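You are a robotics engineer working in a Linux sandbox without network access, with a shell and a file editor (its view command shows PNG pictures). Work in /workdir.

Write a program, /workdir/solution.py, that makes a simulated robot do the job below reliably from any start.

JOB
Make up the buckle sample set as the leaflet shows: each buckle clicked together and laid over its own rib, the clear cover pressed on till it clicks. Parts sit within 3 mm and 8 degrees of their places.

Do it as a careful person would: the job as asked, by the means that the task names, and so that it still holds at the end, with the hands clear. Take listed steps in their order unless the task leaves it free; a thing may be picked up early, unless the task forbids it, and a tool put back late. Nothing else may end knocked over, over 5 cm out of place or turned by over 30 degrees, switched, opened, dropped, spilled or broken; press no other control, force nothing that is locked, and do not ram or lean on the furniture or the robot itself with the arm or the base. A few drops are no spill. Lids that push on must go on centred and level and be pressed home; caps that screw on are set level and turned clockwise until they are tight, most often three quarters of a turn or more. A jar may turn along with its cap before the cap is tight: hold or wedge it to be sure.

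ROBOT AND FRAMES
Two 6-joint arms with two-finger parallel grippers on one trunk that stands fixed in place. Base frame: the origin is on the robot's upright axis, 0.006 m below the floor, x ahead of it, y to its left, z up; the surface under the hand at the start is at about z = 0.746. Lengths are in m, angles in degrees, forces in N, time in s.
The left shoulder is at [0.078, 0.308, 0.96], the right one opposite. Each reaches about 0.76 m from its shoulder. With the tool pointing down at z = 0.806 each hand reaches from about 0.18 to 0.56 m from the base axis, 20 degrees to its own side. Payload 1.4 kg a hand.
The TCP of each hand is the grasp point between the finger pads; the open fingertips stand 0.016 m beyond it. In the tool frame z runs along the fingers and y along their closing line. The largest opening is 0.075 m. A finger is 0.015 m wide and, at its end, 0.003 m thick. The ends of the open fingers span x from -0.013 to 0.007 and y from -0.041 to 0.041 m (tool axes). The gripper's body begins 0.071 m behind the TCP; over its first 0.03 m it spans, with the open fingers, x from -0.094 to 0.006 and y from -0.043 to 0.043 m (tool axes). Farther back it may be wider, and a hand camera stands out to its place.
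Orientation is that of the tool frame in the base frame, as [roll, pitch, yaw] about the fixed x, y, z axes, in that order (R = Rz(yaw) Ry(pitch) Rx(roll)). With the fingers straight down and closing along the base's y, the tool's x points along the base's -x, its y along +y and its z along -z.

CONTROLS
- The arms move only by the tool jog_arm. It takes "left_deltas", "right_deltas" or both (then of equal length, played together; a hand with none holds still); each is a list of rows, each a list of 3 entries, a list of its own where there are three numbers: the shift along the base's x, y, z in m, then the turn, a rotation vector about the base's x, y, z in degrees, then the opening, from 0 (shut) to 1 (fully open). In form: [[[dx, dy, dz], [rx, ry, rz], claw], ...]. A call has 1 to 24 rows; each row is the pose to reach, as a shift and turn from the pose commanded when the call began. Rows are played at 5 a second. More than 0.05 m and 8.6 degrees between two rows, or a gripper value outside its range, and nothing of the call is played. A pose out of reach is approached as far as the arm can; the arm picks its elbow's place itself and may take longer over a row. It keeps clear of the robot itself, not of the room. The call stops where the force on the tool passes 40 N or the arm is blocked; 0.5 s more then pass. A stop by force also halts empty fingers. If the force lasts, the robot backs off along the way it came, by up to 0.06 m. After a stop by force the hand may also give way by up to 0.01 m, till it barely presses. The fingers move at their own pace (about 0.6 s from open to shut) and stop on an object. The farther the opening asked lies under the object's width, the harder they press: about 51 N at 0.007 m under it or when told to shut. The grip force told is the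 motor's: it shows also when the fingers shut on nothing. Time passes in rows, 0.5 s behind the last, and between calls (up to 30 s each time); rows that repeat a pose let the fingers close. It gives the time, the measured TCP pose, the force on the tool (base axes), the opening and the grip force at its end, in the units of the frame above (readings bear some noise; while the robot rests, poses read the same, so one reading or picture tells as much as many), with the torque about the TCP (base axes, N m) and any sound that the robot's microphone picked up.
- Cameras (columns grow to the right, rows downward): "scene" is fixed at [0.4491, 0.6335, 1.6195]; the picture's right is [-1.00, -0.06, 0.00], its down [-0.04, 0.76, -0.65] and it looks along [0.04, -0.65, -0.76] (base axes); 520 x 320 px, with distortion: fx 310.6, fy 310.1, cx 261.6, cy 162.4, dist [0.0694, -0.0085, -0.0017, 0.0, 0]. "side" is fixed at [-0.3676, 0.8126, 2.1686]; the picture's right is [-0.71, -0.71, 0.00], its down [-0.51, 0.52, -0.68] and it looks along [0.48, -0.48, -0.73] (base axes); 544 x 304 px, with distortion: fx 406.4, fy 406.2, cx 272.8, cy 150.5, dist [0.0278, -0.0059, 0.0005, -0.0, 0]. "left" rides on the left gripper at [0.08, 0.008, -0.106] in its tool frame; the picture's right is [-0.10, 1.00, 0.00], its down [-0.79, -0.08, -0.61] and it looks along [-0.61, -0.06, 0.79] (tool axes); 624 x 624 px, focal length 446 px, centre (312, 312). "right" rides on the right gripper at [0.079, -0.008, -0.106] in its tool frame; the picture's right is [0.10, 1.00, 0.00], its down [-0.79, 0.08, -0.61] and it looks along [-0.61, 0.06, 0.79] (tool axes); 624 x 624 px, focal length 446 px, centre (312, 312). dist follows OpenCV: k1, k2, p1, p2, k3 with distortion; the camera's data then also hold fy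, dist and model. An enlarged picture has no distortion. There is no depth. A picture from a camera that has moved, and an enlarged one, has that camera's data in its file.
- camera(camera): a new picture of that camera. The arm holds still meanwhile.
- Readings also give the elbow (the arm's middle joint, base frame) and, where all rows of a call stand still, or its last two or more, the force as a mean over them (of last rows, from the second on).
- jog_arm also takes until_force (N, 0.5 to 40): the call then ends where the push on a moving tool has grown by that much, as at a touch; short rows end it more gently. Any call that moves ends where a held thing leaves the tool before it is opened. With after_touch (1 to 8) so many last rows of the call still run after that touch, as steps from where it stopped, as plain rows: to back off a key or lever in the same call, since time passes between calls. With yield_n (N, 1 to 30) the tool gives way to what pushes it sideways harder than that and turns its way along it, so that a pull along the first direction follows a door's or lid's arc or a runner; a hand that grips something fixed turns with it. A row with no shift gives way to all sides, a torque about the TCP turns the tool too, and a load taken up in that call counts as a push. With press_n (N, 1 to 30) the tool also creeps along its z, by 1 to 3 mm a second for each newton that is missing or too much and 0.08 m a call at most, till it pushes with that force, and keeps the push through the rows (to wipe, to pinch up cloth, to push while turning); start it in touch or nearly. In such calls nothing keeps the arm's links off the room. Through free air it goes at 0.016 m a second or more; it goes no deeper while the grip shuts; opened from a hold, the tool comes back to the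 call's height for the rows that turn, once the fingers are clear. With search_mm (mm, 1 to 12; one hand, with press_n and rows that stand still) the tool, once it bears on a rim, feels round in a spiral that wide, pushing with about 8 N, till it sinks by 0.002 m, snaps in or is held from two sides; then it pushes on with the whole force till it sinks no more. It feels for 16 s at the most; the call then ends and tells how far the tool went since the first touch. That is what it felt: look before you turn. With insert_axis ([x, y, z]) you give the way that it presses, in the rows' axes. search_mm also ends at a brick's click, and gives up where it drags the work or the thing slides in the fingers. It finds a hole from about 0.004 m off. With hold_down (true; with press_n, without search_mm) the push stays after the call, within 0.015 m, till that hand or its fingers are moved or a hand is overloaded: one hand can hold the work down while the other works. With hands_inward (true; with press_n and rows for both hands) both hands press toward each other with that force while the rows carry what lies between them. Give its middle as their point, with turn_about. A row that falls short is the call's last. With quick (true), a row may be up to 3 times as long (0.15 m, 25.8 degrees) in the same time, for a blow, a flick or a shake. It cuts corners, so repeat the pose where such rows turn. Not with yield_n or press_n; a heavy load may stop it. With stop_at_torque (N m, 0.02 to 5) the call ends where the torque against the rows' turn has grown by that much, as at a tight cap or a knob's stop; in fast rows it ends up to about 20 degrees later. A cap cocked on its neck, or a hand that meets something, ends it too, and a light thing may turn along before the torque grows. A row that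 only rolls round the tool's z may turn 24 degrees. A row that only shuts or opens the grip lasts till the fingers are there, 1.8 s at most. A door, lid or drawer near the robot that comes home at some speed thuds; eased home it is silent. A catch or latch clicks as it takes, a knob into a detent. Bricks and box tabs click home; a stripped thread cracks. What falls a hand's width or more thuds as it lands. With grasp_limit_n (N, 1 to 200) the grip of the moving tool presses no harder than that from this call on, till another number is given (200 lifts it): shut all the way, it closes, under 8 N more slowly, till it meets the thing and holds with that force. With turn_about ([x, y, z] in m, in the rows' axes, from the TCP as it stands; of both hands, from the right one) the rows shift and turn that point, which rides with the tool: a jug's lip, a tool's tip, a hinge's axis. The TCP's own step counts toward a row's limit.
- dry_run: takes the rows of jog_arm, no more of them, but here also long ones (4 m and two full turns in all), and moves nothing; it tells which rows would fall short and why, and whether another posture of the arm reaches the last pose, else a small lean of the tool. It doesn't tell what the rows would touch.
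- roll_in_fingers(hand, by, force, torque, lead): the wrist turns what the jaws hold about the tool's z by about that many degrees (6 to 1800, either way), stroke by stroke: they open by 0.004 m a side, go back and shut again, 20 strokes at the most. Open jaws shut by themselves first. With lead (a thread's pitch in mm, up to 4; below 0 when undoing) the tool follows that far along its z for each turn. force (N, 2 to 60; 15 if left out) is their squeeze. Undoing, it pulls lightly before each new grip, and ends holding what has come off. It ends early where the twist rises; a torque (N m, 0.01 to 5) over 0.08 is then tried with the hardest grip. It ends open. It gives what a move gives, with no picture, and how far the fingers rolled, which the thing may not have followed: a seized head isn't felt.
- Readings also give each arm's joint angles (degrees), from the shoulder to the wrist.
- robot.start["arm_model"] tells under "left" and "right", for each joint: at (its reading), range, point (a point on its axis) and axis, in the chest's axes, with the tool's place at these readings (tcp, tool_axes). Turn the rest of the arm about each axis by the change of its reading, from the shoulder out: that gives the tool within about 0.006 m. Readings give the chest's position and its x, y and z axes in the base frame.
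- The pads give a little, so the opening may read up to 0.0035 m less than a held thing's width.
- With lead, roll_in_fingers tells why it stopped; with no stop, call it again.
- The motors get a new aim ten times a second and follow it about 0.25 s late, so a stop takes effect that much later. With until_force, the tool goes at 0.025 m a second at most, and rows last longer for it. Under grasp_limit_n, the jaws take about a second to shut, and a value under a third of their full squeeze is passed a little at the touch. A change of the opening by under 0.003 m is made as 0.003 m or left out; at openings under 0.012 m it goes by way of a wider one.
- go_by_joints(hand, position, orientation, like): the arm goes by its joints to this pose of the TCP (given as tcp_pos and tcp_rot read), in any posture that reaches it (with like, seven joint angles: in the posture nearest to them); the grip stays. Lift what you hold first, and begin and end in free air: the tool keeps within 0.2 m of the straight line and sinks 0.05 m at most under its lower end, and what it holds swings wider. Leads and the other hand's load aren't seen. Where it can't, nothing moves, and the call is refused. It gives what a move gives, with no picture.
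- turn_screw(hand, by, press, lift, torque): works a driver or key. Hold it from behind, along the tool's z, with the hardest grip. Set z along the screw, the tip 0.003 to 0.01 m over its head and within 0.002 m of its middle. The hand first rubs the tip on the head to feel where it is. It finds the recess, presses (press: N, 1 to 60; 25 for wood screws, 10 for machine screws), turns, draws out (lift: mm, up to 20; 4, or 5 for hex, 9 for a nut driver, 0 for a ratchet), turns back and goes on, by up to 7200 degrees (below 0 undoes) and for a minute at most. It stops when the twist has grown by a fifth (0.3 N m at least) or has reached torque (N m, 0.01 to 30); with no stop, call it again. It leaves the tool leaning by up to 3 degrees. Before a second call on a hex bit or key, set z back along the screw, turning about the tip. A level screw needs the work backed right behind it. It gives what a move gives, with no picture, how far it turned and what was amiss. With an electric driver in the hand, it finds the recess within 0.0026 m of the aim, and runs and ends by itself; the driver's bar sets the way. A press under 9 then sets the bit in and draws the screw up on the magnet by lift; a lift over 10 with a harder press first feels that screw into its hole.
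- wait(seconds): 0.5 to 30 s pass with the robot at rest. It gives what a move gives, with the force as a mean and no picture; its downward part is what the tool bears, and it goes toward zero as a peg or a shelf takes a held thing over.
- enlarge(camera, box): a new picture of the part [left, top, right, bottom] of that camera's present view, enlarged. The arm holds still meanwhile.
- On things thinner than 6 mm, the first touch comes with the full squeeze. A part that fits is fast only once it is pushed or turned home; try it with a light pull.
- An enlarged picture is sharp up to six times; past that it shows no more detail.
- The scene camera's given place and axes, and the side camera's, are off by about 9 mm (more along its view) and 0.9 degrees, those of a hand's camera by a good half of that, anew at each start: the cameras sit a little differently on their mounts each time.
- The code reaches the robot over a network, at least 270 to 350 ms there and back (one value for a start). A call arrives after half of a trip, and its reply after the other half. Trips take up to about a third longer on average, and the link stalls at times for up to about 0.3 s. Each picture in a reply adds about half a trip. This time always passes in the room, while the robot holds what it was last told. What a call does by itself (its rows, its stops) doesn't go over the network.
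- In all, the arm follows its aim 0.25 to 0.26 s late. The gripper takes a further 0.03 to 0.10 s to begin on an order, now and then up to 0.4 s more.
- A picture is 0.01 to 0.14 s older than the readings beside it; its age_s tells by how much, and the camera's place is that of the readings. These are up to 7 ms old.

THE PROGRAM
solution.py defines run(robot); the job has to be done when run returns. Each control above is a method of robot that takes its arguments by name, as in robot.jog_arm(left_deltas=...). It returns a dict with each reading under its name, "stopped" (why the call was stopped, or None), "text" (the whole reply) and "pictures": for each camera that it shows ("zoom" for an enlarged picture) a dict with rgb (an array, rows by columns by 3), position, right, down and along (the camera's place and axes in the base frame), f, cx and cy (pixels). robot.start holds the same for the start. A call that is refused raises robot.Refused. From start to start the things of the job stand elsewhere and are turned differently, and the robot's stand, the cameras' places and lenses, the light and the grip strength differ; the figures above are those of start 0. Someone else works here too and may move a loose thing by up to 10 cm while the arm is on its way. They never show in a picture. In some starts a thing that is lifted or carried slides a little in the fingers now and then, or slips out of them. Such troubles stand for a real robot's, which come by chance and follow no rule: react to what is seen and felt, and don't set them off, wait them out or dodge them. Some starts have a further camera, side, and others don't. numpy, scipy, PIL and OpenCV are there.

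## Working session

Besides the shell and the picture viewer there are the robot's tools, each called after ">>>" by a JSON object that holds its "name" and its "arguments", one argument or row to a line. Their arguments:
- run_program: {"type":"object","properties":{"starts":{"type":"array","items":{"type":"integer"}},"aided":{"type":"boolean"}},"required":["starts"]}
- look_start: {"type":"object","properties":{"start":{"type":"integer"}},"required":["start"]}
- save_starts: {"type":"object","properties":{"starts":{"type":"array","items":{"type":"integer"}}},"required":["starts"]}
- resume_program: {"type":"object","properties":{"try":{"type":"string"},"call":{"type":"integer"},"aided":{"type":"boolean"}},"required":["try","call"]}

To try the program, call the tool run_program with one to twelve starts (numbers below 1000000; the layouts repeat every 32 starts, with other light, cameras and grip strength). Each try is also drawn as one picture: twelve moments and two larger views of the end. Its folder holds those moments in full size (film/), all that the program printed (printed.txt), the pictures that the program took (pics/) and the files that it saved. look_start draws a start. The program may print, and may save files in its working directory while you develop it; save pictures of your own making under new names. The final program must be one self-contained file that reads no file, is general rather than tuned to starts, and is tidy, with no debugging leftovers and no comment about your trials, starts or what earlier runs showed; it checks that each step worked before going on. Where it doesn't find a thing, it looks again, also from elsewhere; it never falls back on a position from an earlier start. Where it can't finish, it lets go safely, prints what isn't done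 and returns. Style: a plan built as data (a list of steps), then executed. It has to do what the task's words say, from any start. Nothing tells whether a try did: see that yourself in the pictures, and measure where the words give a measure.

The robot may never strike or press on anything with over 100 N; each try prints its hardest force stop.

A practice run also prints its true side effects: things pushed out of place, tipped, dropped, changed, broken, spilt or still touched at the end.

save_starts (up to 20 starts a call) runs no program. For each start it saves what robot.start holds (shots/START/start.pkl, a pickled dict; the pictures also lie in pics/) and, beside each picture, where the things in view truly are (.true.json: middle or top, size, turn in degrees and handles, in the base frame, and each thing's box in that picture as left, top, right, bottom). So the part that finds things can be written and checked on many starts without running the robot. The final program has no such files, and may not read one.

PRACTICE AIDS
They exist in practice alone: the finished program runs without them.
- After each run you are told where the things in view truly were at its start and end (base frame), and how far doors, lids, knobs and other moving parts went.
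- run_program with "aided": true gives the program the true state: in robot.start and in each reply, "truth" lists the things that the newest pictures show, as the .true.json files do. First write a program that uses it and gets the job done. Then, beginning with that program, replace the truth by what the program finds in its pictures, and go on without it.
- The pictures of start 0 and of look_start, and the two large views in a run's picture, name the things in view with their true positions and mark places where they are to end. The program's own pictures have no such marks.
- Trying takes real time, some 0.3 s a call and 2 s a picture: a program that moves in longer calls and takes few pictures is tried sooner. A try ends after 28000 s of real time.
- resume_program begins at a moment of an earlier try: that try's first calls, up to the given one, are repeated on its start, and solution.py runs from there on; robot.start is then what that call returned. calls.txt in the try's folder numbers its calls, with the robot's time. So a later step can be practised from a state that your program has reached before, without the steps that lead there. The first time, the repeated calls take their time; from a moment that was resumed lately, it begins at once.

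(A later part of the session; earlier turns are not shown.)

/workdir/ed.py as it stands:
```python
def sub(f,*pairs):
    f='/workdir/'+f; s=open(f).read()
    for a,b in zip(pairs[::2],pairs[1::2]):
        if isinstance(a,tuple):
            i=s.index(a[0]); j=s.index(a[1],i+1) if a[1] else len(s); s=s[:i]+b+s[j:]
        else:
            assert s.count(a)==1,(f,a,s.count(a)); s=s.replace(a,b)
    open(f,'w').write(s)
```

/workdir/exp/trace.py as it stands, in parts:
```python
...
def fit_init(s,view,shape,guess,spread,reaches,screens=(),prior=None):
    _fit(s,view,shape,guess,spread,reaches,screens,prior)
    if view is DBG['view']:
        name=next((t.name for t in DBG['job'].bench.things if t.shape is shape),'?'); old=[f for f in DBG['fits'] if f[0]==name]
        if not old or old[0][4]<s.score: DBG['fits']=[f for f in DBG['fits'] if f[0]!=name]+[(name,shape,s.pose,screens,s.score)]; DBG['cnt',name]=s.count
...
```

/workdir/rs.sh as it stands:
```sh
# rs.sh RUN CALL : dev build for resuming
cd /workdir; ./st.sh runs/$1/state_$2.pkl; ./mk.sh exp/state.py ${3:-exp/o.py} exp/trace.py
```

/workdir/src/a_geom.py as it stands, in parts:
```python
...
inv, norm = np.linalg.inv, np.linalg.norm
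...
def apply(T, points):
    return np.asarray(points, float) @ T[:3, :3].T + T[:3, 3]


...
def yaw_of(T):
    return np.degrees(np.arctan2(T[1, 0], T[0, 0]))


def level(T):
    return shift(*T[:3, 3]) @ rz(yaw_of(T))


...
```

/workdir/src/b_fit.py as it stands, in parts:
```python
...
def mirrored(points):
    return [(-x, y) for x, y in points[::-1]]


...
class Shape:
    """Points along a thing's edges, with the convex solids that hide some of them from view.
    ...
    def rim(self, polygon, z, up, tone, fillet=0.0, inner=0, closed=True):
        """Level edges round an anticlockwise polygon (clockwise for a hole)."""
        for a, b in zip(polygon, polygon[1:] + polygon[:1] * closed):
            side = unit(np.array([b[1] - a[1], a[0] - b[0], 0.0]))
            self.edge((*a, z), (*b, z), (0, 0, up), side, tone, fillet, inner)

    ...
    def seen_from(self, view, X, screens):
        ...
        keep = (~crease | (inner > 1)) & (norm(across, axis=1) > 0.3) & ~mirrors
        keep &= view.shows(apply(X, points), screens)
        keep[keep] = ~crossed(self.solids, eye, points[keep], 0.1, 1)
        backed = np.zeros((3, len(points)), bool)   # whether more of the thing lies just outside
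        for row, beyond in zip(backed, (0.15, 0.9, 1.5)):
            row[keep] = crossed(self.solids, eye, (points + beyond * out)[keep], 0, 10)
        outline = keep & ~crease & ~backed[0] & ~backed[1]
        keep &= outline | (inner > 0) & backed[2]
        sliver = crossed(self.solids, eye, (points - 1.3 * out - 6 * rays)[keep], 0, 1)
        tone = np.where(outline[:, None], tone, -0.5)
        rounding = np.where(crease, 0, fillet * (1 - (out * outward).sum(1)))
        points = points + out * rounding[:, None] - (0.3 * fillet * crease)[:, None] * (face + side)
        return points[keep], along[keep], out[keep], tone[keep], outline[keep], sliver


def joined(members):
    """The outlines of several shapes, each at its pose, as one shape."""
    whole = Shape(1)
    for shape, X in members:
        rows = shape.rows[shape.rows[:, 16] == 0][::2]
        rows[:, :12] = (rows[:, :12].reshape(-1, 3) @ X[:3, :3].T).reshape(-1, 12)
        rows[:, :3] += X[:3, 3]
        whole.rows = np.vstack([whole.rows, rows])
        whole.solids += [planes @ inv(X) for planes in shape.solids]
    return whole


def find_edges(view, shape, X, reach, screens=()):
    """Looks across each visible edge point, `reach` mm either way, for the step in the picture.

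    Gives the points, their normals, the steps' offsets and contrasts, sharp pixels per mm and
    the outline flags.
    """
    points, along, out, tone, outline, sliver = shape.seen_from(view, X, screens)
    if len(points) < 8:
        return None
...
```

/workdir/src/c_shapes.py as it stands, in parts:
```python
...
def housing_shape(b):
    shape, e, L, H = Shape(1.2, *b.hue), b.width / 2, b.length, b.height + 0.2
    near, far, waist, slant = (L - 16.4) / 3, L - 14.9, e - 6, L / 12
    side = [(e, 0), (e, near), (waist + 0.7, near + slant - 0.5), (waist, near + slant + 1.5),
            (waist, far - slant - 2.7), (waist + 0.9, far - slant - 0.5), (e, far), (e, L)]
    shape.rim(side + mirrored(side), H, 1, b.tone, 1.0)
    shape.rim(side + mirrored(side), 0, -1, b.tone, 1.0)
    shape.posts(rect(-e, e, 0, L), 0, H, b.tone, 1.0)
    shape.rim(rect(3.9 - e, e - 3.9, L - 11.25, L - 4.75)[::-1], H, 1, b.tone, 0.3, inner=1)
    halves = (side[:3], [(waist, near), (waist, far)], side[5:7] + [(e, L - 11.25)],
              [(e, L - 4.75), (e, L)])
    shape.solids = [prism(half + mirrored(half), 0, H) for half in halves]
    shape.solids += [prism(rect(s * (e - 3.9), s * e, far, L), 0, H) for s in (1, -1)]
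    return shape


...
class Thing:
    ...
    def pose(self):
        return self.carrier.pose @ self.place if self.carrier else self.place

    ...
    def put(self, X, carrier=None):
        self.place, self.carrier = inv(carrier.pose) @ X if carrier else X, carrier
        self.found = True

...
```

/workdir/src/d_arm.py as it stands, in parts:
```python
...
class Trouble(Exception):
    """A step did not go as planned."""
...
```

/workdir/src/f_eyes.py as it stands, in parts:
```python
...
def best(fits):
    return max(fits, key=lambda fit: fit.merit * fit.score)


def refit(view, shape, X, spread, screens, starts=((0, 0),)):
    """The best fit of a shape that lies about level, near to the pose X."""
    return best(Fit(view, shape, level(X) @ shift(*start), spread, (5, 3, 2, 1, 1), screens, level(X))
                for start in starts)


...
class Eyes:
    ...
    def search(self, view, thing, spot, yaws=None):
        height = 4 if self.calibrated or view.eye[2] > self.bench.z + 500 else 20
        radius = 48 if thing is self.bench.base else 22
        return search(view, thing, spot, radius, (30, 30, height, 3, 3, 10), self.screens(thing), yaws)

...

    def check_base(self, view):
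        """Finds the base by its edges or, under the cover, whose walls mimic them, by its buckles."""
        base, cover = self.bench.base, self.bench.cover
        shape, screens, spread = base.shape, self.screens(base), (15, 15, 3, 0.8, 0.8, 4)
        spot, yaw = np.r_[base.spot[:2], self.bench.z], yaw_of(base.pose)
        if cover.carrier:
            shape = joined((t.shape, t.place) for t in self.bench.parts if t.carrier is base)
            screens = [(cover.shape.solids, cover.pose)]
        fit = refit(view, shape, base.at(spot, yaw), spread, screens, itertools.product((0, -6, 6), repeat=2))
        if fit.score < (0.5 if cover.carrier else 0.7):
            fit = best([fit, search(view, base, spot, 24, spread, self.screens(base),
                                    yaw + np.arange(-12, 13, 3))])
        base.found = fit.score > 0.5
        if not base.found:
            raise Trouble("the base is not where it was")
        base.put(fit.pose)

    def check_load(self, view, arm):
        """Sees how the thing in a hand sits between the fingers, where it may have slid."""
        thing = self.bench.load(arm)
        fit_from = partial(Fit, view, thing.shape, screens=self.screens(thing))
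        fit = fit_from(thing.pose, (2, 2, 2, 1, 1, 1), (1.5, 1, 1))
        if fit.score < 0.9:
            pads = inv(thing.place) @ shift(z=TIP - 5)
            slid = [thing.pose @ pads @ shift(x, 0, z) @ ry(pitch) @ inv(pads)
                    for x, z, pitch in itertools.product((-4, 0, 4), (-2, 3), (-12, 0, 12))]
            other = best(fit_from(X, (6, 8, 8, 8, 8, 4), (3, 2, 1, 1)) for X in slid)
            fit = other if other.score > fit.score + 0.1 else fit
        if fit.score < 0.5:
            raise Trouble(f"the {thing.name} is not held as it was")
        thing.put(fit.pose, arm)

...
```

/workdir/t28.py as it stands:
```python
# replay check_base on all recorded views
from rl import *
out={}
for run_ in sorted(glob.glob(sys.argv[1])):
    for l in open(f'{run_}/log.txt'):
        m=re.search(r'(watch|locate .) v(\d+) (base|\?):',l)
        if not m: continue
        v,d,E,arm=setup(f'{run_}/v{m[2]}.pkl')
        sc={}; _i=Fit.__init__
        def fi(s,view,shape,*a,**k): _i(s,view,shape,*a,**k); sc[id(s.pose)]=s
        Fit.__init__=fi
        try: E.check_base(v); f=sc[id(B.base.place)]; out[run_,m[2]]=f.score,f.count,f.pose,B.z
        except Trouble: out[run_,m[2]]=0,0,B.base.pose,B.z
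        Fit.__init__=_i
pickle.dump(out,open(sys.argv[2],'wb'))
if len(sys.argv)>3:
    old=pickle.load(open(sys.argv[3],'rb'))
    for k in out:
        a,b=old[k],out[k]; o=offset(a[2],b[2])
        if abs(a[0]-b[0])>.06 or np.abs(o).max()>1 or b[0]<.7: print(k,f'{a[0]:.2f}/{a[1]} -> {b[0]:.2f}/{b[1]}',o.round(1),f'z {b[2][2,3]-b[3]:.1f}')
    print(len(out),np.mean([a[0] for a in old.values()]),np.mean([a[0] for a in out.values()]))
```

View /workdir/pics/m.png

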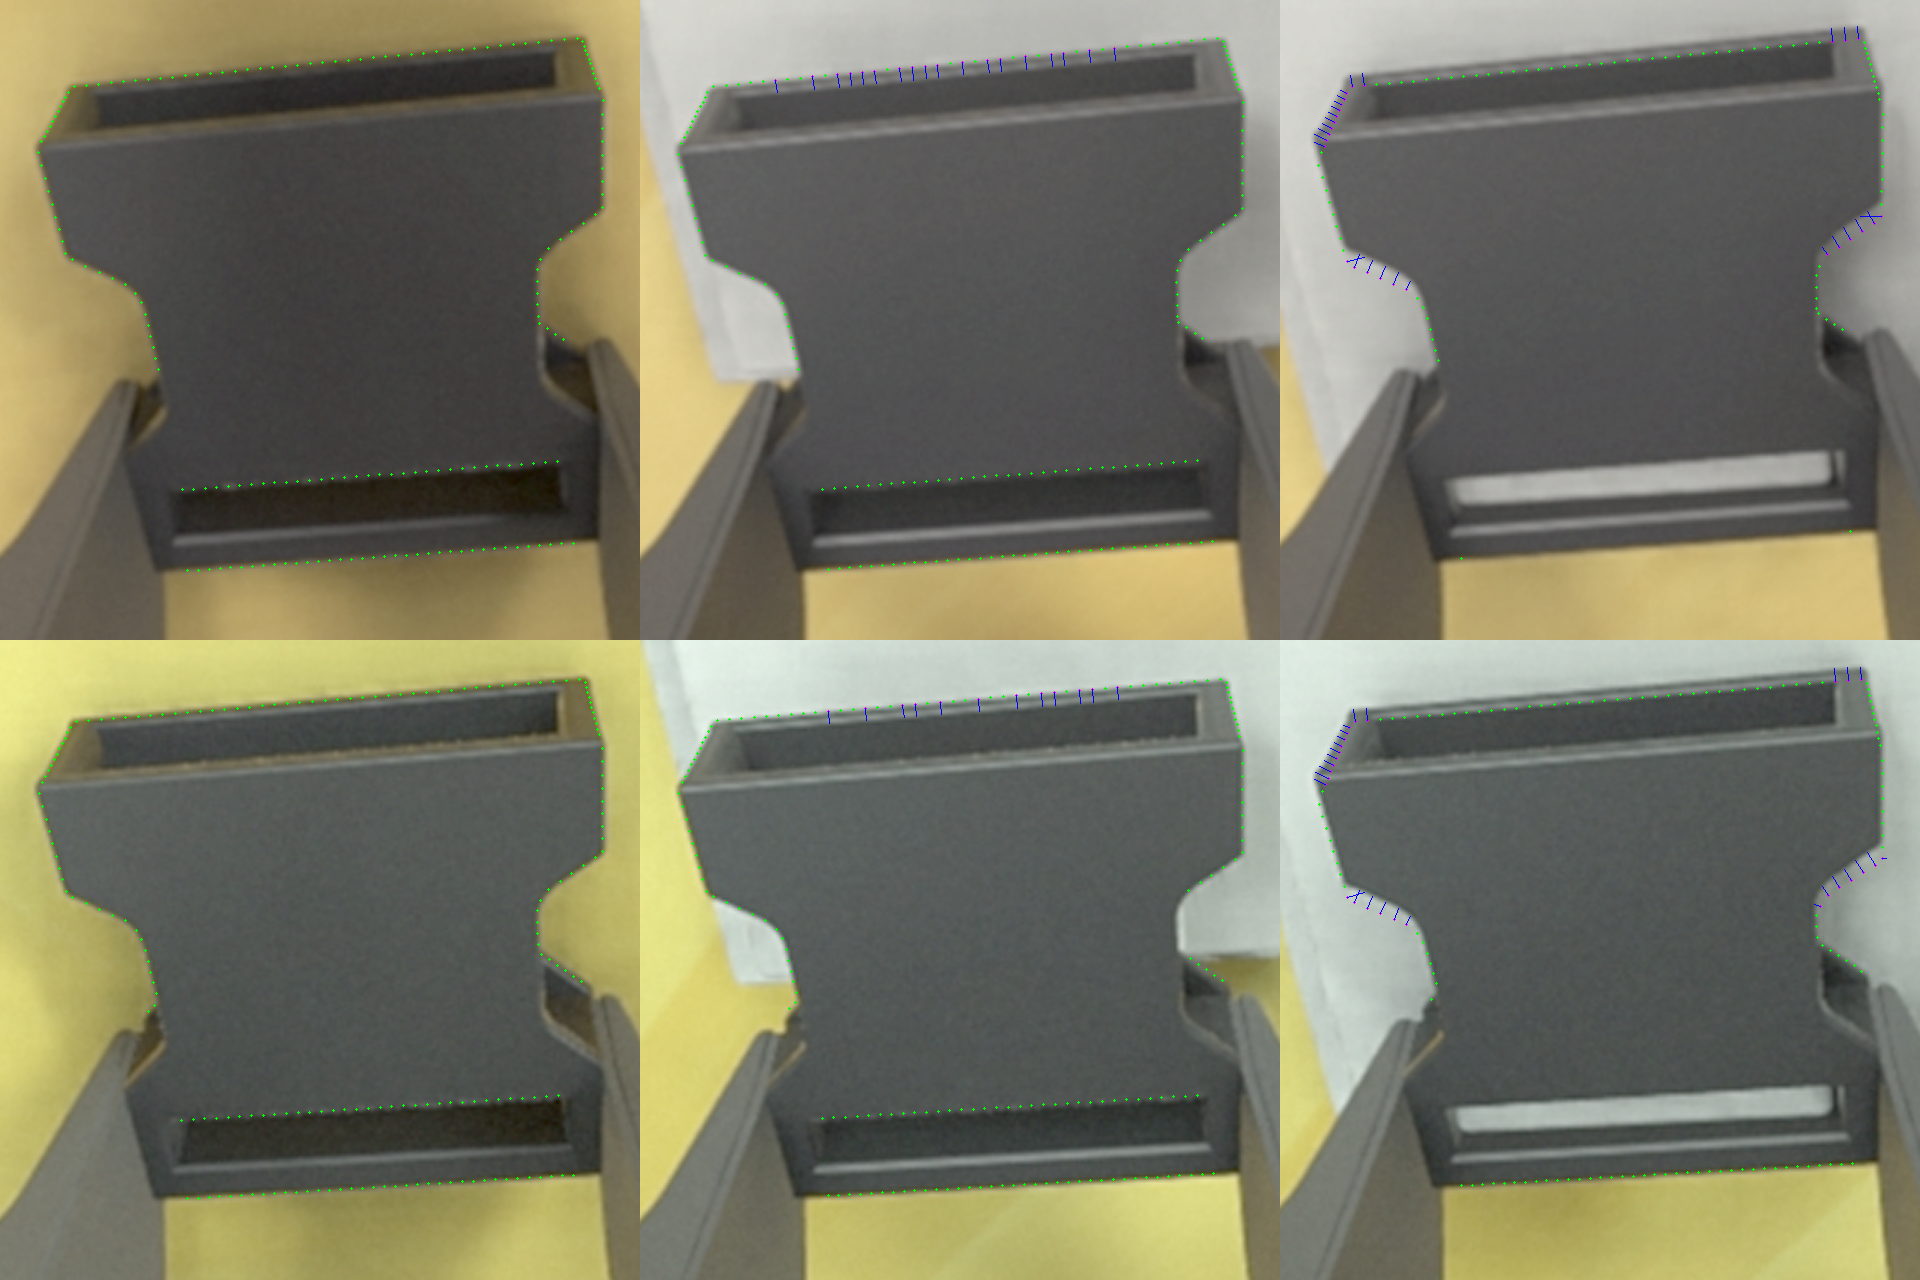

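```bash
cd /workdir && python3 - <<'E'
from ed import sub
sub('src/b_fit.py','(points - 1.3 * out - 6 * rays)','(points - 2 * out - 8.5 * rays)',
('def joined(members):','def find_edges'),'''def joined(shape, members):
    """A shape with the outlines of further shapes, each at its pose."""
    whole = copy.deepcopy(shape)
    for member, X in members:
        rows = member.rows[member.rows[:, 16] == 0][::2]
        rows[:, :12] = (rows[:, :12].reshape(-1, 3) @ X[:3, :3].T).reshape(-1, 12)
        rows[:, :3] += X[:3, 3]
        whole.rows = np.vstack([whole.rows, rows])
        whole.solids += [planes @ inv(X) for planes in member.solids]
    return whole


''')
sub('src/c_shapes.py','''    shape.rim(side + mirrored(side), 0, -1, b.tone, 1.0)
''','''    foot = [(e - 3.5, 0)] + side                    # the mouth's thin lip is left out
    shape.rim(foot + mirrored(foot), 0, -1, b.tone, 1.0, closed=False)
''')
sub('src/f_eyes.py',('    def check_base','    def check_load'),'''    def check_base(self, view):
        """Finds the base by the parts on it and, unless the cover's walls mimic them, by its edges."""
        bench, base, cover = self.bench, self.bench.base, self.bench.cover
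        shape, screens, marks = base.shape, self.screens(base), bench.housings.values()
        if cover.carrier:
            shape, screens, marks = Shape(1), [(cover.shape.solids, cover.pose)], bench.parts
        marks = [(t.shape, t.place) for t in marks if t.carrier is base]
        spread = 15, 15, 12, 0.8, 0.8, 4
        X = level(base.pose)
        X[2, 3] = np.clip(X[2, 3], bench.z - 3, bench.z + 3)
        fit = refit(view, joined(shape, marks), X, spread, screens, itertools.product((0, -6, 6), repeat=2))
        if fit.score < (0.5 if cover.carrier else 0.7):
            fit = best([fit, search(view, base, X[:3, 3], 24, spread, self.screens(base),
                                    yaw_of(X) + np.arange(-12, 13, 3))])
        base.found = fit.score > 0.5
        if not base.found:
            raise Trouble("the base is not where it was")
        base.put(fit.pose)

''')
E
grep -n "screens" src/b_fit.py | head -30
```

```text
9:    def __init__(self, picture, camera=None, screens=()):
16:        self.screens = list(screens)                # (solids, pose) of what hides the room
26:        view.screens = []
44:    def shows(self, points, screens=(), border=4):
47:        for solids, X in self.screens + list(screens):
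58:def take_view(robot, name, camera, point=None, radius=None, screens=()):
65:    return View(picture, camera, screens)
147:    def seen_from(self, view, X, screens):
164:        keep &= view.shows(apply(X, points), screens)
190:def find_edges(view, shape, X, reach, screens=()):
196:    points, along, out, tone, outline, sliver = shape.seen_from(view, X, screens)
231:    def __init__(self, view, shape, guess, spread, reaches, screens=(), prior=None):
236:            edges = find_edges(view, shape, self.pose, reach, screens)
251:        edges = find_edges(view, shape, self.pose, 2.0, screens)
```

```bash
cd /workdir && python3 - <<'E'
from ed import sub
sub('src/b_fit.py',('def joined(shape, members):','def find_edges'),'''class Laden:
    """A shape with parts lying on it, as (shape, pose), whose outlines count as its own."""

    def __init__(self, shape, parts):
        self.shape, self.parts, self.hue, self.rise = shape, parts, shape.hue, shape.rise

    def seen_from(self, view, X, screens):
        def beside(member):
            return [*screens, *((part.solids, X @ place) for part, place in self.parts if part is not member)]

        seen = [self.shape.seen_from(view, X, beside(self.shape))]
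        for part, place in self.parts:
            columns = part.seen_from(view, X @ place, beside(part))
            points, along, out, *rest = (column[columns[4]][::2] for column in columns)
            seen.append((apply(place, points), along @ place[:3, :3].T, out @ place[:3, :3].T, *rest))
        return [np.concatenate(column) for column in zip(*seen)]


''')
sub('src/f_eyes.py',('    def check_base','    def check_load'),'''    def check_base(self, view):
        """Finds the base by the parts on it and, unless the cover's walls mimic them, by its edges."""
        bench, base, cover = self.bench, self.bench.base, self.bench.cover
        marks = [t for t in (bench.parts if cover.carrier else bench.housings.values()) if t.carrier is base]
        shape = Laden(Shape(1) if cover.carrier else base.shape, [(t.shape, t.place) for t in marks])
        screens = [(t.shape.solids, t.pose) for t in bench.things if t.found and t.carrier and t not in marks]
        X, spread = level(base.pose), (15, 15, 12, 0.8, 0.8, 4)
        X[2, 3] = np.clip(X[2, 3], bench.z - 3, bench.z + 3)
        fit = refit(view, shape, X, spread, screens, itertools.product((0, -6, 6), repeat=2))
        if fit.score < (0.5 if cover.carrier else 0.7):
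            fit = best([fit, search(view, base, X[:3, 3], 24, spread, self.screens(base),
                                    yaw_of(X) + np.arange(-12, 13, 3))])
        base.found = fit.score > 0.5 and abs(fit.pose[2, 3] - bench.z) < 8
        if not base.found:
            raise Trouble("the base is not where it was")
        base.put(fit.pose)

''')
sub('exp/trace.py','if t.shape is shape),\'?\')','if t.shape is shape),\'base\' if isinstance(shape,Laden) else \'?\')')
E
time python3 t28.py 'runs/037*' /tmp/cb1.pkl /tmp/cb0.pkl
```

```text
('runs/037_start39', '036') 0.99/155 -> 0.92/212 [-0.1  0.5 -0.7  0.2 -0.1  0. ] z -3.9
('runs/037_start39', '046') 0.97/75 -> 0.80/132 [-0.6  0.8  1.2 -0.1 -0.2  0. ] z -0.8
('runs/037_start39', '047') 0.95/63 -> 0.78/125 [-0.4  1.   0.9 -0.1 -0.2 -0.1] z -0.7
('runs/037_start39', '048') 1.00/70 -> 0.94/123 [-0.9 -0.8  2.  -0.2 -0.2 -0.1] z -1.4
('runs/037_start39', '049') 0.96/104 -> 0.74/214 [-0.   0.  -0.4  0.1 -0.2 -0. ] z -3.4
('runs/037_start39', '057') 1.00/153 -> 0.83/240 [-0.   0.1  0.  -0.2 -0.   0. ] z 0.7
('runs/037_start39', '059') 0.99/152 -> 0.90/246 [-0.1  0.   0.1 -0.1 -0.1 -0. ] z 0.9
('runs/037_start39', '069') 1.00/178 -> 0.92/270 [ 0.  -0.2  0.5 -0.1 -0.3 -0.1] z 1.2
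('runs/037_start39', '070') 0.98/152 -> 0.74/282 [ 0.8  0.3  0.2 -0.8 -0.1  0.1] z 0.7
('runs/037_start39', '072') 1.00/210 -> 0.85/355 [ 0.2  0.2 -0.1 -0.6 -0.   0. ] z 0.7
('runs/037_start39', '075') 0.99/144 -> 0.92/210 [ 0.2  0.4 -0.5  0.2  0.   0. ] z 1.4
('runs/037_start39', '078') 1.00/148 -> 0.88/238 [ 0.1  0.3 -0.5  0.1 -0.1 -0. ] z 1.1
('runs/037_start39', '079') 1.00/184 -> 0.78/344 [ 0.1  0.1  0.1 -0.2 -0.1  0. ] z 1.0
('runs/037_start39', '080') 0.91/395 -> 0.84/517 [ 0.   0.1 -0.1 -0.4  0.  -0. ] z 1.0
('runs/037_start39', '081') 0.95/358 -> 0.83/533 [ 0.  -0.  -0.1 -0.  -0.  -0. ] z 1.2
('runs/037_start40', '037') 0.99/148 -> 0.93/193 [-0.4  0.   0.2 -0.1 -0.1 -0.3] z -0.2
('runs/037_start40', '046') 0.99/106 -> 0.86/269 [-0.1 -0.2  0.4 -0.2  0.2 -0.2] z 0.6
('runs/037_start40', '052') 1.00/103 -> 0.89/197 [ 0.2 -0.4  0.5 -0.2  0.  -0. ] z 2.3
('runs/037_start40', '055') 0.88/141 -> 0.81/232 [ 0.3  0.1 -0.1 -0.2  0.3  0.1] z 1.0
('runs/037_start40', '057') 0.99/166 -> 0.92/271 [ 0.  0.  0. -0.  0.  0.] z 1.0
('runs/037_start40', '065') 0.97/164 -> 0.89/305 [-0.1  0.1  0.1 -0.3 -0.  -0. ] z 1.0
('runs/037_start40', '067') 1.00/212 -> 0.86/363 [-0.2 -0.1  0.1  0.3 -0.  -0.1] z 0.9
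('runs/037_start40', '072') 0.99/150 -> 0.92/217 [ 0.1  0.3 -0.5  0.1  0.   0. ] z 0.3
('runs/037_start40', '073') 0.99/160 -> 0.90/226 [ 0.1  0.1 -0.3 -0.   0.1  0. ] z 0.4
('runs/037_start40', '074') 1.00/78 -> 0.85/143 [ 0.2  0.5 -0.7  0.1 -0.1 -0.1] z -0.1
('runs/037_start40', '075') 1.00/102 -> 0.86/175 [ 0.1  0.2 -0.2  0.1 -0.1 -0.1] z 0.5
('runs/037_start40', '076') 0.97/156 -> 0.90/249 [-0.1 -0.2  0.3 -0.1 -0.1 -0.1] z 0.5
('runs/037_start40', '077') 0.98/246 -> 0.91/362 [-0.  0.  0. -0. -0. -0.] z 1.0
('runs/037_start40', '078') 0.96/400 -> 0.87/561 [ 0.  -0.  -0.  -0.   0.1 -0. ] z 0.8
('runs/037_start40', '079') 0.98/369 -> 0.86/544 [-0.  0.  0. -0.  0. -0.] z 0.7
('runs/037_start41', '044') 1.00/151 -> 0.89/254 [-0.3 -0.   0.3  0.  -0.  -0. ] z 2.1
('runs/037_start41', '049') 0.98/64 -> 0.76/116 [ 0.1  1.7 -0.1 -0.2  0.1 -0.1] z 2.2
('runs/037_start41', '050') 0.90/62 -> 0.77/115 [ 0.   1.7 -0.1 -0.2  0.1 -0.2] z 2.4
('runs/037_start41', '051') 0.97/70 -> 0.94/127 [-0.8 -0.8  1.8 -0.1 -0.1 -0.1] z 2.1
('runs/037_start41', '052') 0.97/72 -> 0.94/126 [-0.6 -0.5  1.6 -0.2 -0.  -0.1] z 1.8
('runs/037_start41', '053') 0.99/72 -> 0.95/126 [-0.7 -0.5  1.7 -0.2 -0.  -0.1] z 1.9
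('runs/037_start41', '054') 0.95/118 -> 0.86/240 [-0.5 -0.9  1.2 -0.1 -0.1 -0.3] z 2.1
('runs/037_start41', '062') 0.99/152 -> 0.88/243 [-0.   0.   0.  -0.1 -0.  -0. ] z 1.7
('runs/037_start41', '064') 0.99/165 -> 0.93/260 [ 0.   0.   0.1  0.  -0.1  0. ] z 1.5
('runs/037_start41', '072') 0.98/156 -> 0.87/271 [ 0.1 -0.   0.   0.   0.  -0. ] z 0.7
('runs/037_start41', '074') 1.00/200 -> 0.85/339 [-0.2 -0.1  0.   0.2 -0.  -0.1] z 0.4
('runs/037_start41', '082') 0.99/115 -> 0.91/193 [ 0.1  0.2 -0.2  0.1 -0.3 -0.1] z -0.5
('runs/037_start41', '084') 0.96/196 -> 0.89/351 [ 0.   0.   0.1 -0.1 -0.1  0. ] z -0.1
('runs/037_start41', '086') 0.89/339 -> 0.75/515 [-0. -0. -0.  0. -0. -0.] z -0.3
('runs/037_start42', '038') 1.00/116 -> 0.91/233 [-0.1 -0.   0.3 -0.   0.1  0. ] z 1.0
('runs/037_start42', '041') 0.97/68 -> 0.83/126 [-0.1  1.1  0.2 -0.1  0.  -0. ] z 1.3
('runs/037_start42', '042') 0.98/52 -> 0.91/108 [ 0.   0.9 -0.2 -0.1 -0.  -0. ] z 1.2
('runs/037_start42', '043') 0.98/57 -> 0.92/112 [ 0.   0.9 -0.2 -0.  -0.  -0. ] z 1.3
('runs/037_start42', '045') 0.99/68 -> 0.96/109 [-0.6 -0.8  1.6  0.1 -0.   0. ] z 1.2
('runs/037_start42', '046') 1.00/68 -> 0.97/109 [-0.6 -0.6  1.4  0.  -0.   0. ] z 1.0
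('runs/037_start42', '047') 0.98/98 -> 0.78/195 [-0.4  0.4  0.8 -0.3  0.4 -0.8] z 0.9
('runs/037_start42', '057') 0.99/134 -> 0.93/217 [ 0.2 -0.  -0.3  0.   0.3  0. ] z 1.6
('runs/037_start42', '065') 1.00/170 -> 0.92/226 [ 0.1 -0.1  0.2 -0.   0.   0. ] z 0.7
('runs/037_start42', '068') 0.99/161 -> 0.92/225 [ 0.3 -0.2  0.4 -0.2  0.  -0. ] z 0.7
('runs/037_start42', '069') 0.91/143 -> 0.83/248 [ 0.5  0.1  0.1 -0.4 -0.1 -0. ] z 0.6
('runs/037_start42', '071') 1.00/205 -> 0.82/322 [-0.2  0.   0.  -0.  -0.1 -0. ] z 0.1
('runs/037_start42', '081') 0.99/108 -> 0.91/182 [ 0.4  0.7 -1.   0.3 -0.2 -0.1] z -0.9
('runs/037_start42', '082') 0.97/161 -> 0.90/240 [ 0.2  0.3 -0.7  0.1 -0.1 -0. ] z -0.8
('runs/037_start42', '083') 0.97/148 -> 0.80/295 [-0.5 -0.1 -0.3  0.  -0.1  0. ] z -0.2
('runs/037_start42', '085') 0.99/303 -> 0.87/478 [-0. -0. -0. -0. -0. -0.] z -0.5
('runs/037_start43', '041') 0.99/166 -> 0.90/271 [-0.2  0.1  0.1  0.  -0.1 -0.1] z 0.2
('runs/037_start43', '046') 0.97/76 -> 0.94/124 [-1.  -2.3  2.2 -0.1 -0.  -0.1] z 0.6
('runs/037_start43', '047') 0.96/77 -> 0.94/124 [-0.9 -2.   2.  -0.1  0.  -0.1] z 0.1
('runs/037_start43', '048') 0.97/77 -> 0.94/123 [-0.9 -1.9  1.9 -0.1  0.  -0.1] z 0.1
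('runs/037_start43', '049') 0.99/71 -> 0.83/192 [-0.   0.1  0.   0.   0.   0. ] z -1.3
('runs/037_start43', '058') 1.00/194 -> 0.94/266 [-0.   0.   0.   0.1 -0.1 -0. ] z 0.9
('runs/037_start43', '059') 1.00/148 -> 0.93/246 [-0.   0.   0.  -0.1 -0.   0. ] z 0.7
('runs/037_start43', '061') 0.99/170 -> 0.92/263 [-0.1  0.   0.1  0.  -0.1  0. ] z 1.0
('runs/037_start43', '066') 1.00/185 -> 0.92/236 [ 0.  -0.1  0.2  0.  -0.  -0. ] z 0.5
('runs/037_start43', '067') 1.00/171 -> 0.92/234 [-0.1  0.   0.2  0.1 -0.  -0. ] z 0.6
('runs/037_start43', '069') 1.00/176 -> 0.90/250 [ 0.4 -0.4  0.7 -0.3 -0.1 -0. ] z 1.2
('runs/037_start43', '070') 0.93/148 -> 0.81/269 [-0.1  0.   0.  -0.2 -0.1  0. ] z 0.5
('runs/037_start43', '072') 1.00/195 -> 0.85/342 [-0.3  0.2 -0.1 -0.6 -0.1  0.1] z 0.7
('runs/037_start43', '077') 1.00/152 -> 0.91/220 [ 0.2  0.4 -0.5  0.2 -0.  -0. ] z 0.9
('runs/037_start43', '078') 1.00/121 -> 0.90/189 [ 0.2  0.4 -0.6  0.2 -0.  -0. ] z 0.8
('runs/037_start43', '079') 1.00/151 -> 0.92/217 [ 0.2  0.3 -0.5  0.2 -0.1 -0. ] z 0.9
('runs/037_start43', '080') 0.99/149 -> 0.90/218 [ 0.1  0.3 -0.4  0.2 -0.  -0. ] z 0.9
('runs/037_start43', '081') 1.00/77 -> 0.90/112 [ 0.2  0.3 -0.5  0.1 -0.2 -0.1] z 0.4
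('runs/037_start43', '082') 0.98/108 -> 0.81/183 [ 0.1  0.2 -0.3  0.2 -0.4 -0.2] z 0.8
('runs/037_start43', '083') 0.98/160 -> 0.87/252 [ 0.   0.   0.   0.1 -0.1 -0. ] z 0.6
('runs/037_start43', '084') 0.99/188 -> 0.85/331 [ 0.3  0.1  0.3 -0.4 -0.2  0.1] z 0.9
('runs/037_start43', '085') 0.93/399 -> 0.80/517 [ 0.   0.1 -0.1 -0.4  0.   0. ] z 0.6
('runs/037_start43', '086') 0.99/339 -> 0.81/515 [-0.  -0.1 -0.   0.2  0.  -0. ] z 0.4
('runs/037_start43', '091') 0.74/201 -> 0.82/171 [-0.1 -1.5 -0.1 -0.2 -0.3  1.1] z 0.3
('runs/037_start43', '098') 0.71/207 -> 0.67/189 [ 0.1 -0.  -0.  -0.  -0.   0. ] z 0.0
('runs/037_start44', '044') 0.72/209 -> 1.00/209 [ 0.2 -0.1  1.1 -0.   0.2 -0.1] z 0.5
('runs/037_start44', '049') 0.82/211 -> 0.99/256 [ 0.5 -1.7  3.4 -0.2  0.   0. ] z 0.9
('runs/037_start44', '050') 0.88/300 -> 0.95/347 [ 0.4 -1.9  3.8 -0.  -0.1  0. ] z -2.4
('runs/037_start44', '052') 0.82/194 -> 0.86/188 [ 0.3 -1.2  2.2  0.2  0.1 -0.1] z -5.5
('runs/037_start44', '053') 0.72/209 -> 0.98/172 [ 1.4 -5.7  9.1  0.2 -0.  -0.2] z -0.6
('runs/037_start44', '054') 0.72/221 -> 0.99/172 [ 1.8 -7.5 12.1  0.2 -0.  -0.2] z 0.6
('runs/037_start44', '057') 0.72/228 -> 0.99/171 [ 1.8 -7.5 11.6  0.2 -0.  -0.2] z 0.3
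('runs/037_start44', '060') 0.82/199 -> 0.99/164 [ 1.9 -7.2 11.8  0.   0.1 -0.2] z 0.1
('runs/037_start44', '061') 0.80/198 -> 0.98/164 [ 1.7 -7.3 11.7  0.   0.1 -0.2] z 0.4
('runs/037_start44', '062') 0.82/195 -> 0.98/164 [ 1.8 -7.3 11.7  0.   0.1 -0.1] z 0.4
('runs/037_start44', '063') 0.80/197 -> 0.97/165 [ 1.8 -7.1 11.8  0.   0.1 -0.1] z -0.8
('runs/037_start44', '064') 0.80/196 -> 0.98/164 [ 1.7 -7.1 11.6 -0.   0.1 -0.2] z 0.2
('runs/037_start45', '036') 0.99/183 -> 0.91/289 [-0.4 -0.1  0.1  0.1 -0.3 -0.1] z -1.3
('runs/037_start45', '041') 0.99/91 -> 0.89/178 [ 0.1  0.  -0.1  0.1  0.1  0. ] z -1.0
('runs/037_start45', '042') 0.98/87 -> 0.87/169 [ 0.  -0.   0.1  0.   0.1  0. ] z -0.7
('runs/037_start45', '044') 1.00/115 -> 0.89/261 [ 0.2  0.1 -0.6  0.   0.3 -0.1] z -0.8
('runs/037_start45', '052') 0.99/140 -> 0.92/239 [ 0.   0.  -0.   0.1  0.   0. ] z -0.2
('runs/037_start45', '054') 0.99/151 -> 0.91/244 [-0.  -0.   0.1  0.1 -0.1 -0. ] z 0.0
('runs/037_start45', '060') 0.99/198 -> 0.92/266 [-0.1  0.   0.1  0.1  0.   0. ] z -0.1
('runs/037_start45', '061') 1.00/188 -> 0.93/269 [-0.2  0.   0.1  0.2 -0.1 -0. ] z -0.2
('runs/037_start45', '062') 0.97/157 -> 0.81/275 [-0.4  0.1  0.1 -0.4  0.  -0. ] z -0.0
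('runs/037_start45', '064') 1.00/208 -> 0.82/352 [-0.5 -0.1  0.   0.2 -0.1 -0. ] z -0.5
('runs/037_start45', '067') 0.98/161 -> 0.95/231 [ 0.4  1.4 -1.6  0.1  0.   0. ] z 1.0
('runs/037_start45', '068') 0.99/154 -> 0.96/228 [ 0.4  1.5 -1.6  0.1  0.  -0. ] z 1.2
('runs/037_start45', '069') 0.99/81 -> 0.85/151 [ 0.3  1.3 -1.2  0.1 -0.  -0.1] z 1.1
('runs/037_start45', '070') 0.97/114 -> 0.98/196 [ 0.5  1.5 -1.3  0.4 -0.  -0. ] z 0.5
('runs/037_start45', '071') 0.96/162 -> 0.95/246 [ 0.4  1.1 -1.4  0.2 -0.1 -0.1] z 0.6
('runs/037_start45', '072') 1.00/197 -> 0.92/340 [-0.1 -0.1 -0.1  0.2 -0.   0. ] z -0.3
('runs/037_start45', '073') 0.94/409 -> 0.84/525 [ 0.   0.1 -0.  -0.2  0.  -0. ] z -0.5
('runs/037_start45', '074') 1.00/354 -> 0.89/531 [ 0.  -0.  -0.   0.1  0.  -0. ] z -0.4
('runs/037_start46', '037') 1.00/122 -> 0.99/181 [-1.1  0.1 -0.3  0.2 -0.5 -0.4] z 0.6
('runs/037_start46', '038') 1.00/179 -> 0.86/278 [ 0.5 -0.6  0.6  0.3  0.2  0.3] z 1.6
('runs/037_start46', '043') 0.96/72 -> 0.99/124 [-0.7 -0.3  1.5 -0.1 -0.2 -0.1] z 1.2
('runs/037_start46', '044') 0.99/74 -> 0.98/124 [-0.6 -0.1  1.4 -0.2 -0.1 -0.1] z 1.0
('runs/037_start46', '045') 0.97/103 -> 0.75/214 [ 0.2  0.2 -0.8  0.2  0.   0.1] z -0.4
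('runs/037_start46', '048') 0.99/136 -> 0.96/220 [ 0.3 -0.7  1.  -0.4  0.1  0. ] z 1.8
('runs/037_start46', '049') 0.96/138 -> 0.97/218 [ 0.3 -0.8  1.2 -0.4  0.  -0. ] z 2.2
('runs/037_start46', '050') 0.99/107 -> 0.98/184 [ 0.3 -0.7  1.1 -0.3 -0.3 -0.2] z 2.0
('runs/037_start46', '051') 1.00/116 -> 0.91/198 [ 0.4 -0.7  0.9 -0.4 -0.1 -0.1] z 2.2
('runs/037_start46', '052') 0.99/197 -> 0.88/273 [ 0.2 -0.6  1.3 -0.2 -0.3 -0. ] z 1.9
('runs/037_start46', '053') 0.92/134 -> 0.77/222 [ 0.1  0.1  0.  -0.3  0.1  0.1] z 1.5
('runs/037_start46', '055') 0.99/161 -> 0.90/262 [-0.  -0.1  0.1  0.1 -0.1 -0. ] z 1.3
('runs/037_start46', '062') 0.99/185 -> 0.85/268 [ 0.1 -0.1  0.3  0.  -0.   0. ] z 1.5
('runs/037_start46', '063') 0.96/166 -> 0.74/289 [ 0.3  0.1  0.3 -0.3 -0.1  0.1] z 1.5
('runs/037_start46', '065') 1.00/208 -> 0.87/358 [-0.  -0.   0.   0.1  0.  -0. ] z 1.1
('runs/037_start46', '076') 0.98/187 -> 0.89/264 [ 0.  -0.  -0.1 -0.1 -0.  -0. ] z 0.4
('runs/037_start46', '079') 0.89/359 -> 0.82/532 [-0.  -0.  -0.   0.1  0.  -0. ] z 0.6
('runs/037_start46', '085') 0.74/209 -> 0.82/220 [ 0.1 -0.1 -0.2  0.3 -0.  -0.2] z 0.7
('runs/037_start47', '048') 0.91/145 -> 0.77/186 [-0.2  0.1  0.2 -0.2 -0.  -0.3] z -0.3
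('runs/037_start47', '052') 0.95/86 -> 0.96/142 [-0.4 -0.3  1.1 -0.   0.1 -0. ] z 0.9
('runs/037_start47', '053') 0.97/70 -> 0.96/123 [-0.4 -0.   1.1 -0.1  0.  -0. ] z 0.9
('runs/037_start47', '054') 0.88/85 -> 0.92/135 [-1.  -1.2  2.2 -0.2 -0.1 -0.1] z 0.5
('runs/037_start47', '055') 0.91/86 -> 0.92/135 [-0.9 -1.   2.1 -0.2 -0.1 -0.1] z 0.3
('runs/037_start47', '056') 0.90/86 -> 0.93/137 [-0.9 -0.8  1.9 -0.2 -0.1 -0.1] z 0.2
('runs/037_start47', '057') 0.99/111 -> 0.78/214 [-0.8 -1.3  1.8 -0.1 -0.2 -0.1] z 0.8
('runs/037_start47', '063') 0.99/106 -> 0.87/199 [-0.3  0.7 -0.5  0.3 -0.1 -0. ] z 0.2
('runs/037_start47', '064') 0.96/186 -> 0.90/271 [-0.1  0.3 -0.2  0.2 -0.1 -0. ] z 0.1
('runs/037_start47', '065') 0.99/109 -> 0.81/197 [-1.1 -0.   0.1 -0.2 -0.1 -0.1] z -0.6
('runs/037_start47', '071') 0.99/183 -> 0.93/245 [ 0.  -0.2  0.3  0.  -0.1 -0.1] z -0.2
('runs/037_start47', '074') 1.00/159 -> 0.89/223 [-0.3  0.1  0.2  0.3 -0.2 -0.1] z -0.3
('runs/037_start47', '075') 1.00/167 -> 0.83/247 [ 0.1 -0.2  0.3 -0.1 -0.1 -0. ] z -0.2
('runs/037_start47', '076') 0.95/157 -> 0.72/272 [ 0.1  0.   0.  -0.1  0.  -0. ] z -0.5
('runs/037_start47', '078') 1.00/209 -> 0.85/350 [-0.2  0.1 -0.1 -0.4 -0.1  0. ] z -0.5
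('runs/037_start47', '084') 1.00/120 -> 0.91/187 [ 0.1  0.3 -0.3  0.1 -0.1 -0.1] z -0.6
('runs/037_start47', '085') 1.00/70 -> 0.94/130 [ 0.3  0.4 -0.4  0.2 -0.1 -0.2] z -0.6
('runs/037_start47', '086') 1.00/110 -> 0.93/174 [ 0.2  0.3 -0.4  0.2 -0.2 -0.1] z -0.4
('runs/037_start47', '087') 0.99/155 -> 0.87/233 [ 0.2  0.3 -0.4  0.2 -0.1 -0. ] z -0.5
('runs/037_start47', '088') 1.00/186 -> 0.81/323 [-0.  -0.  -0.1  0.  -0.1  0. ] z -0.5
('runs/037_start47', '090') 0.96/365 -> 0.88/540 [ 0.   0.  -0.1 -0.2  0.  -0. ] z -0.1
('runs/037_start47', '095') 0.93/189 -> 0.86/221 [ 0.  -0.4 -0.1  0.5  0.1 -0.2] z -0.5
('runs/037_start47', '096') 0.89/193 -> 0.77/226 [ 0.  -0.5 -0.   0.5  0.1 -0.1] z -0.5
380 0.957019281271171 0.9202841261299927
real	4m54.768s
user	4m52.816s
sys	0m0.221s
```

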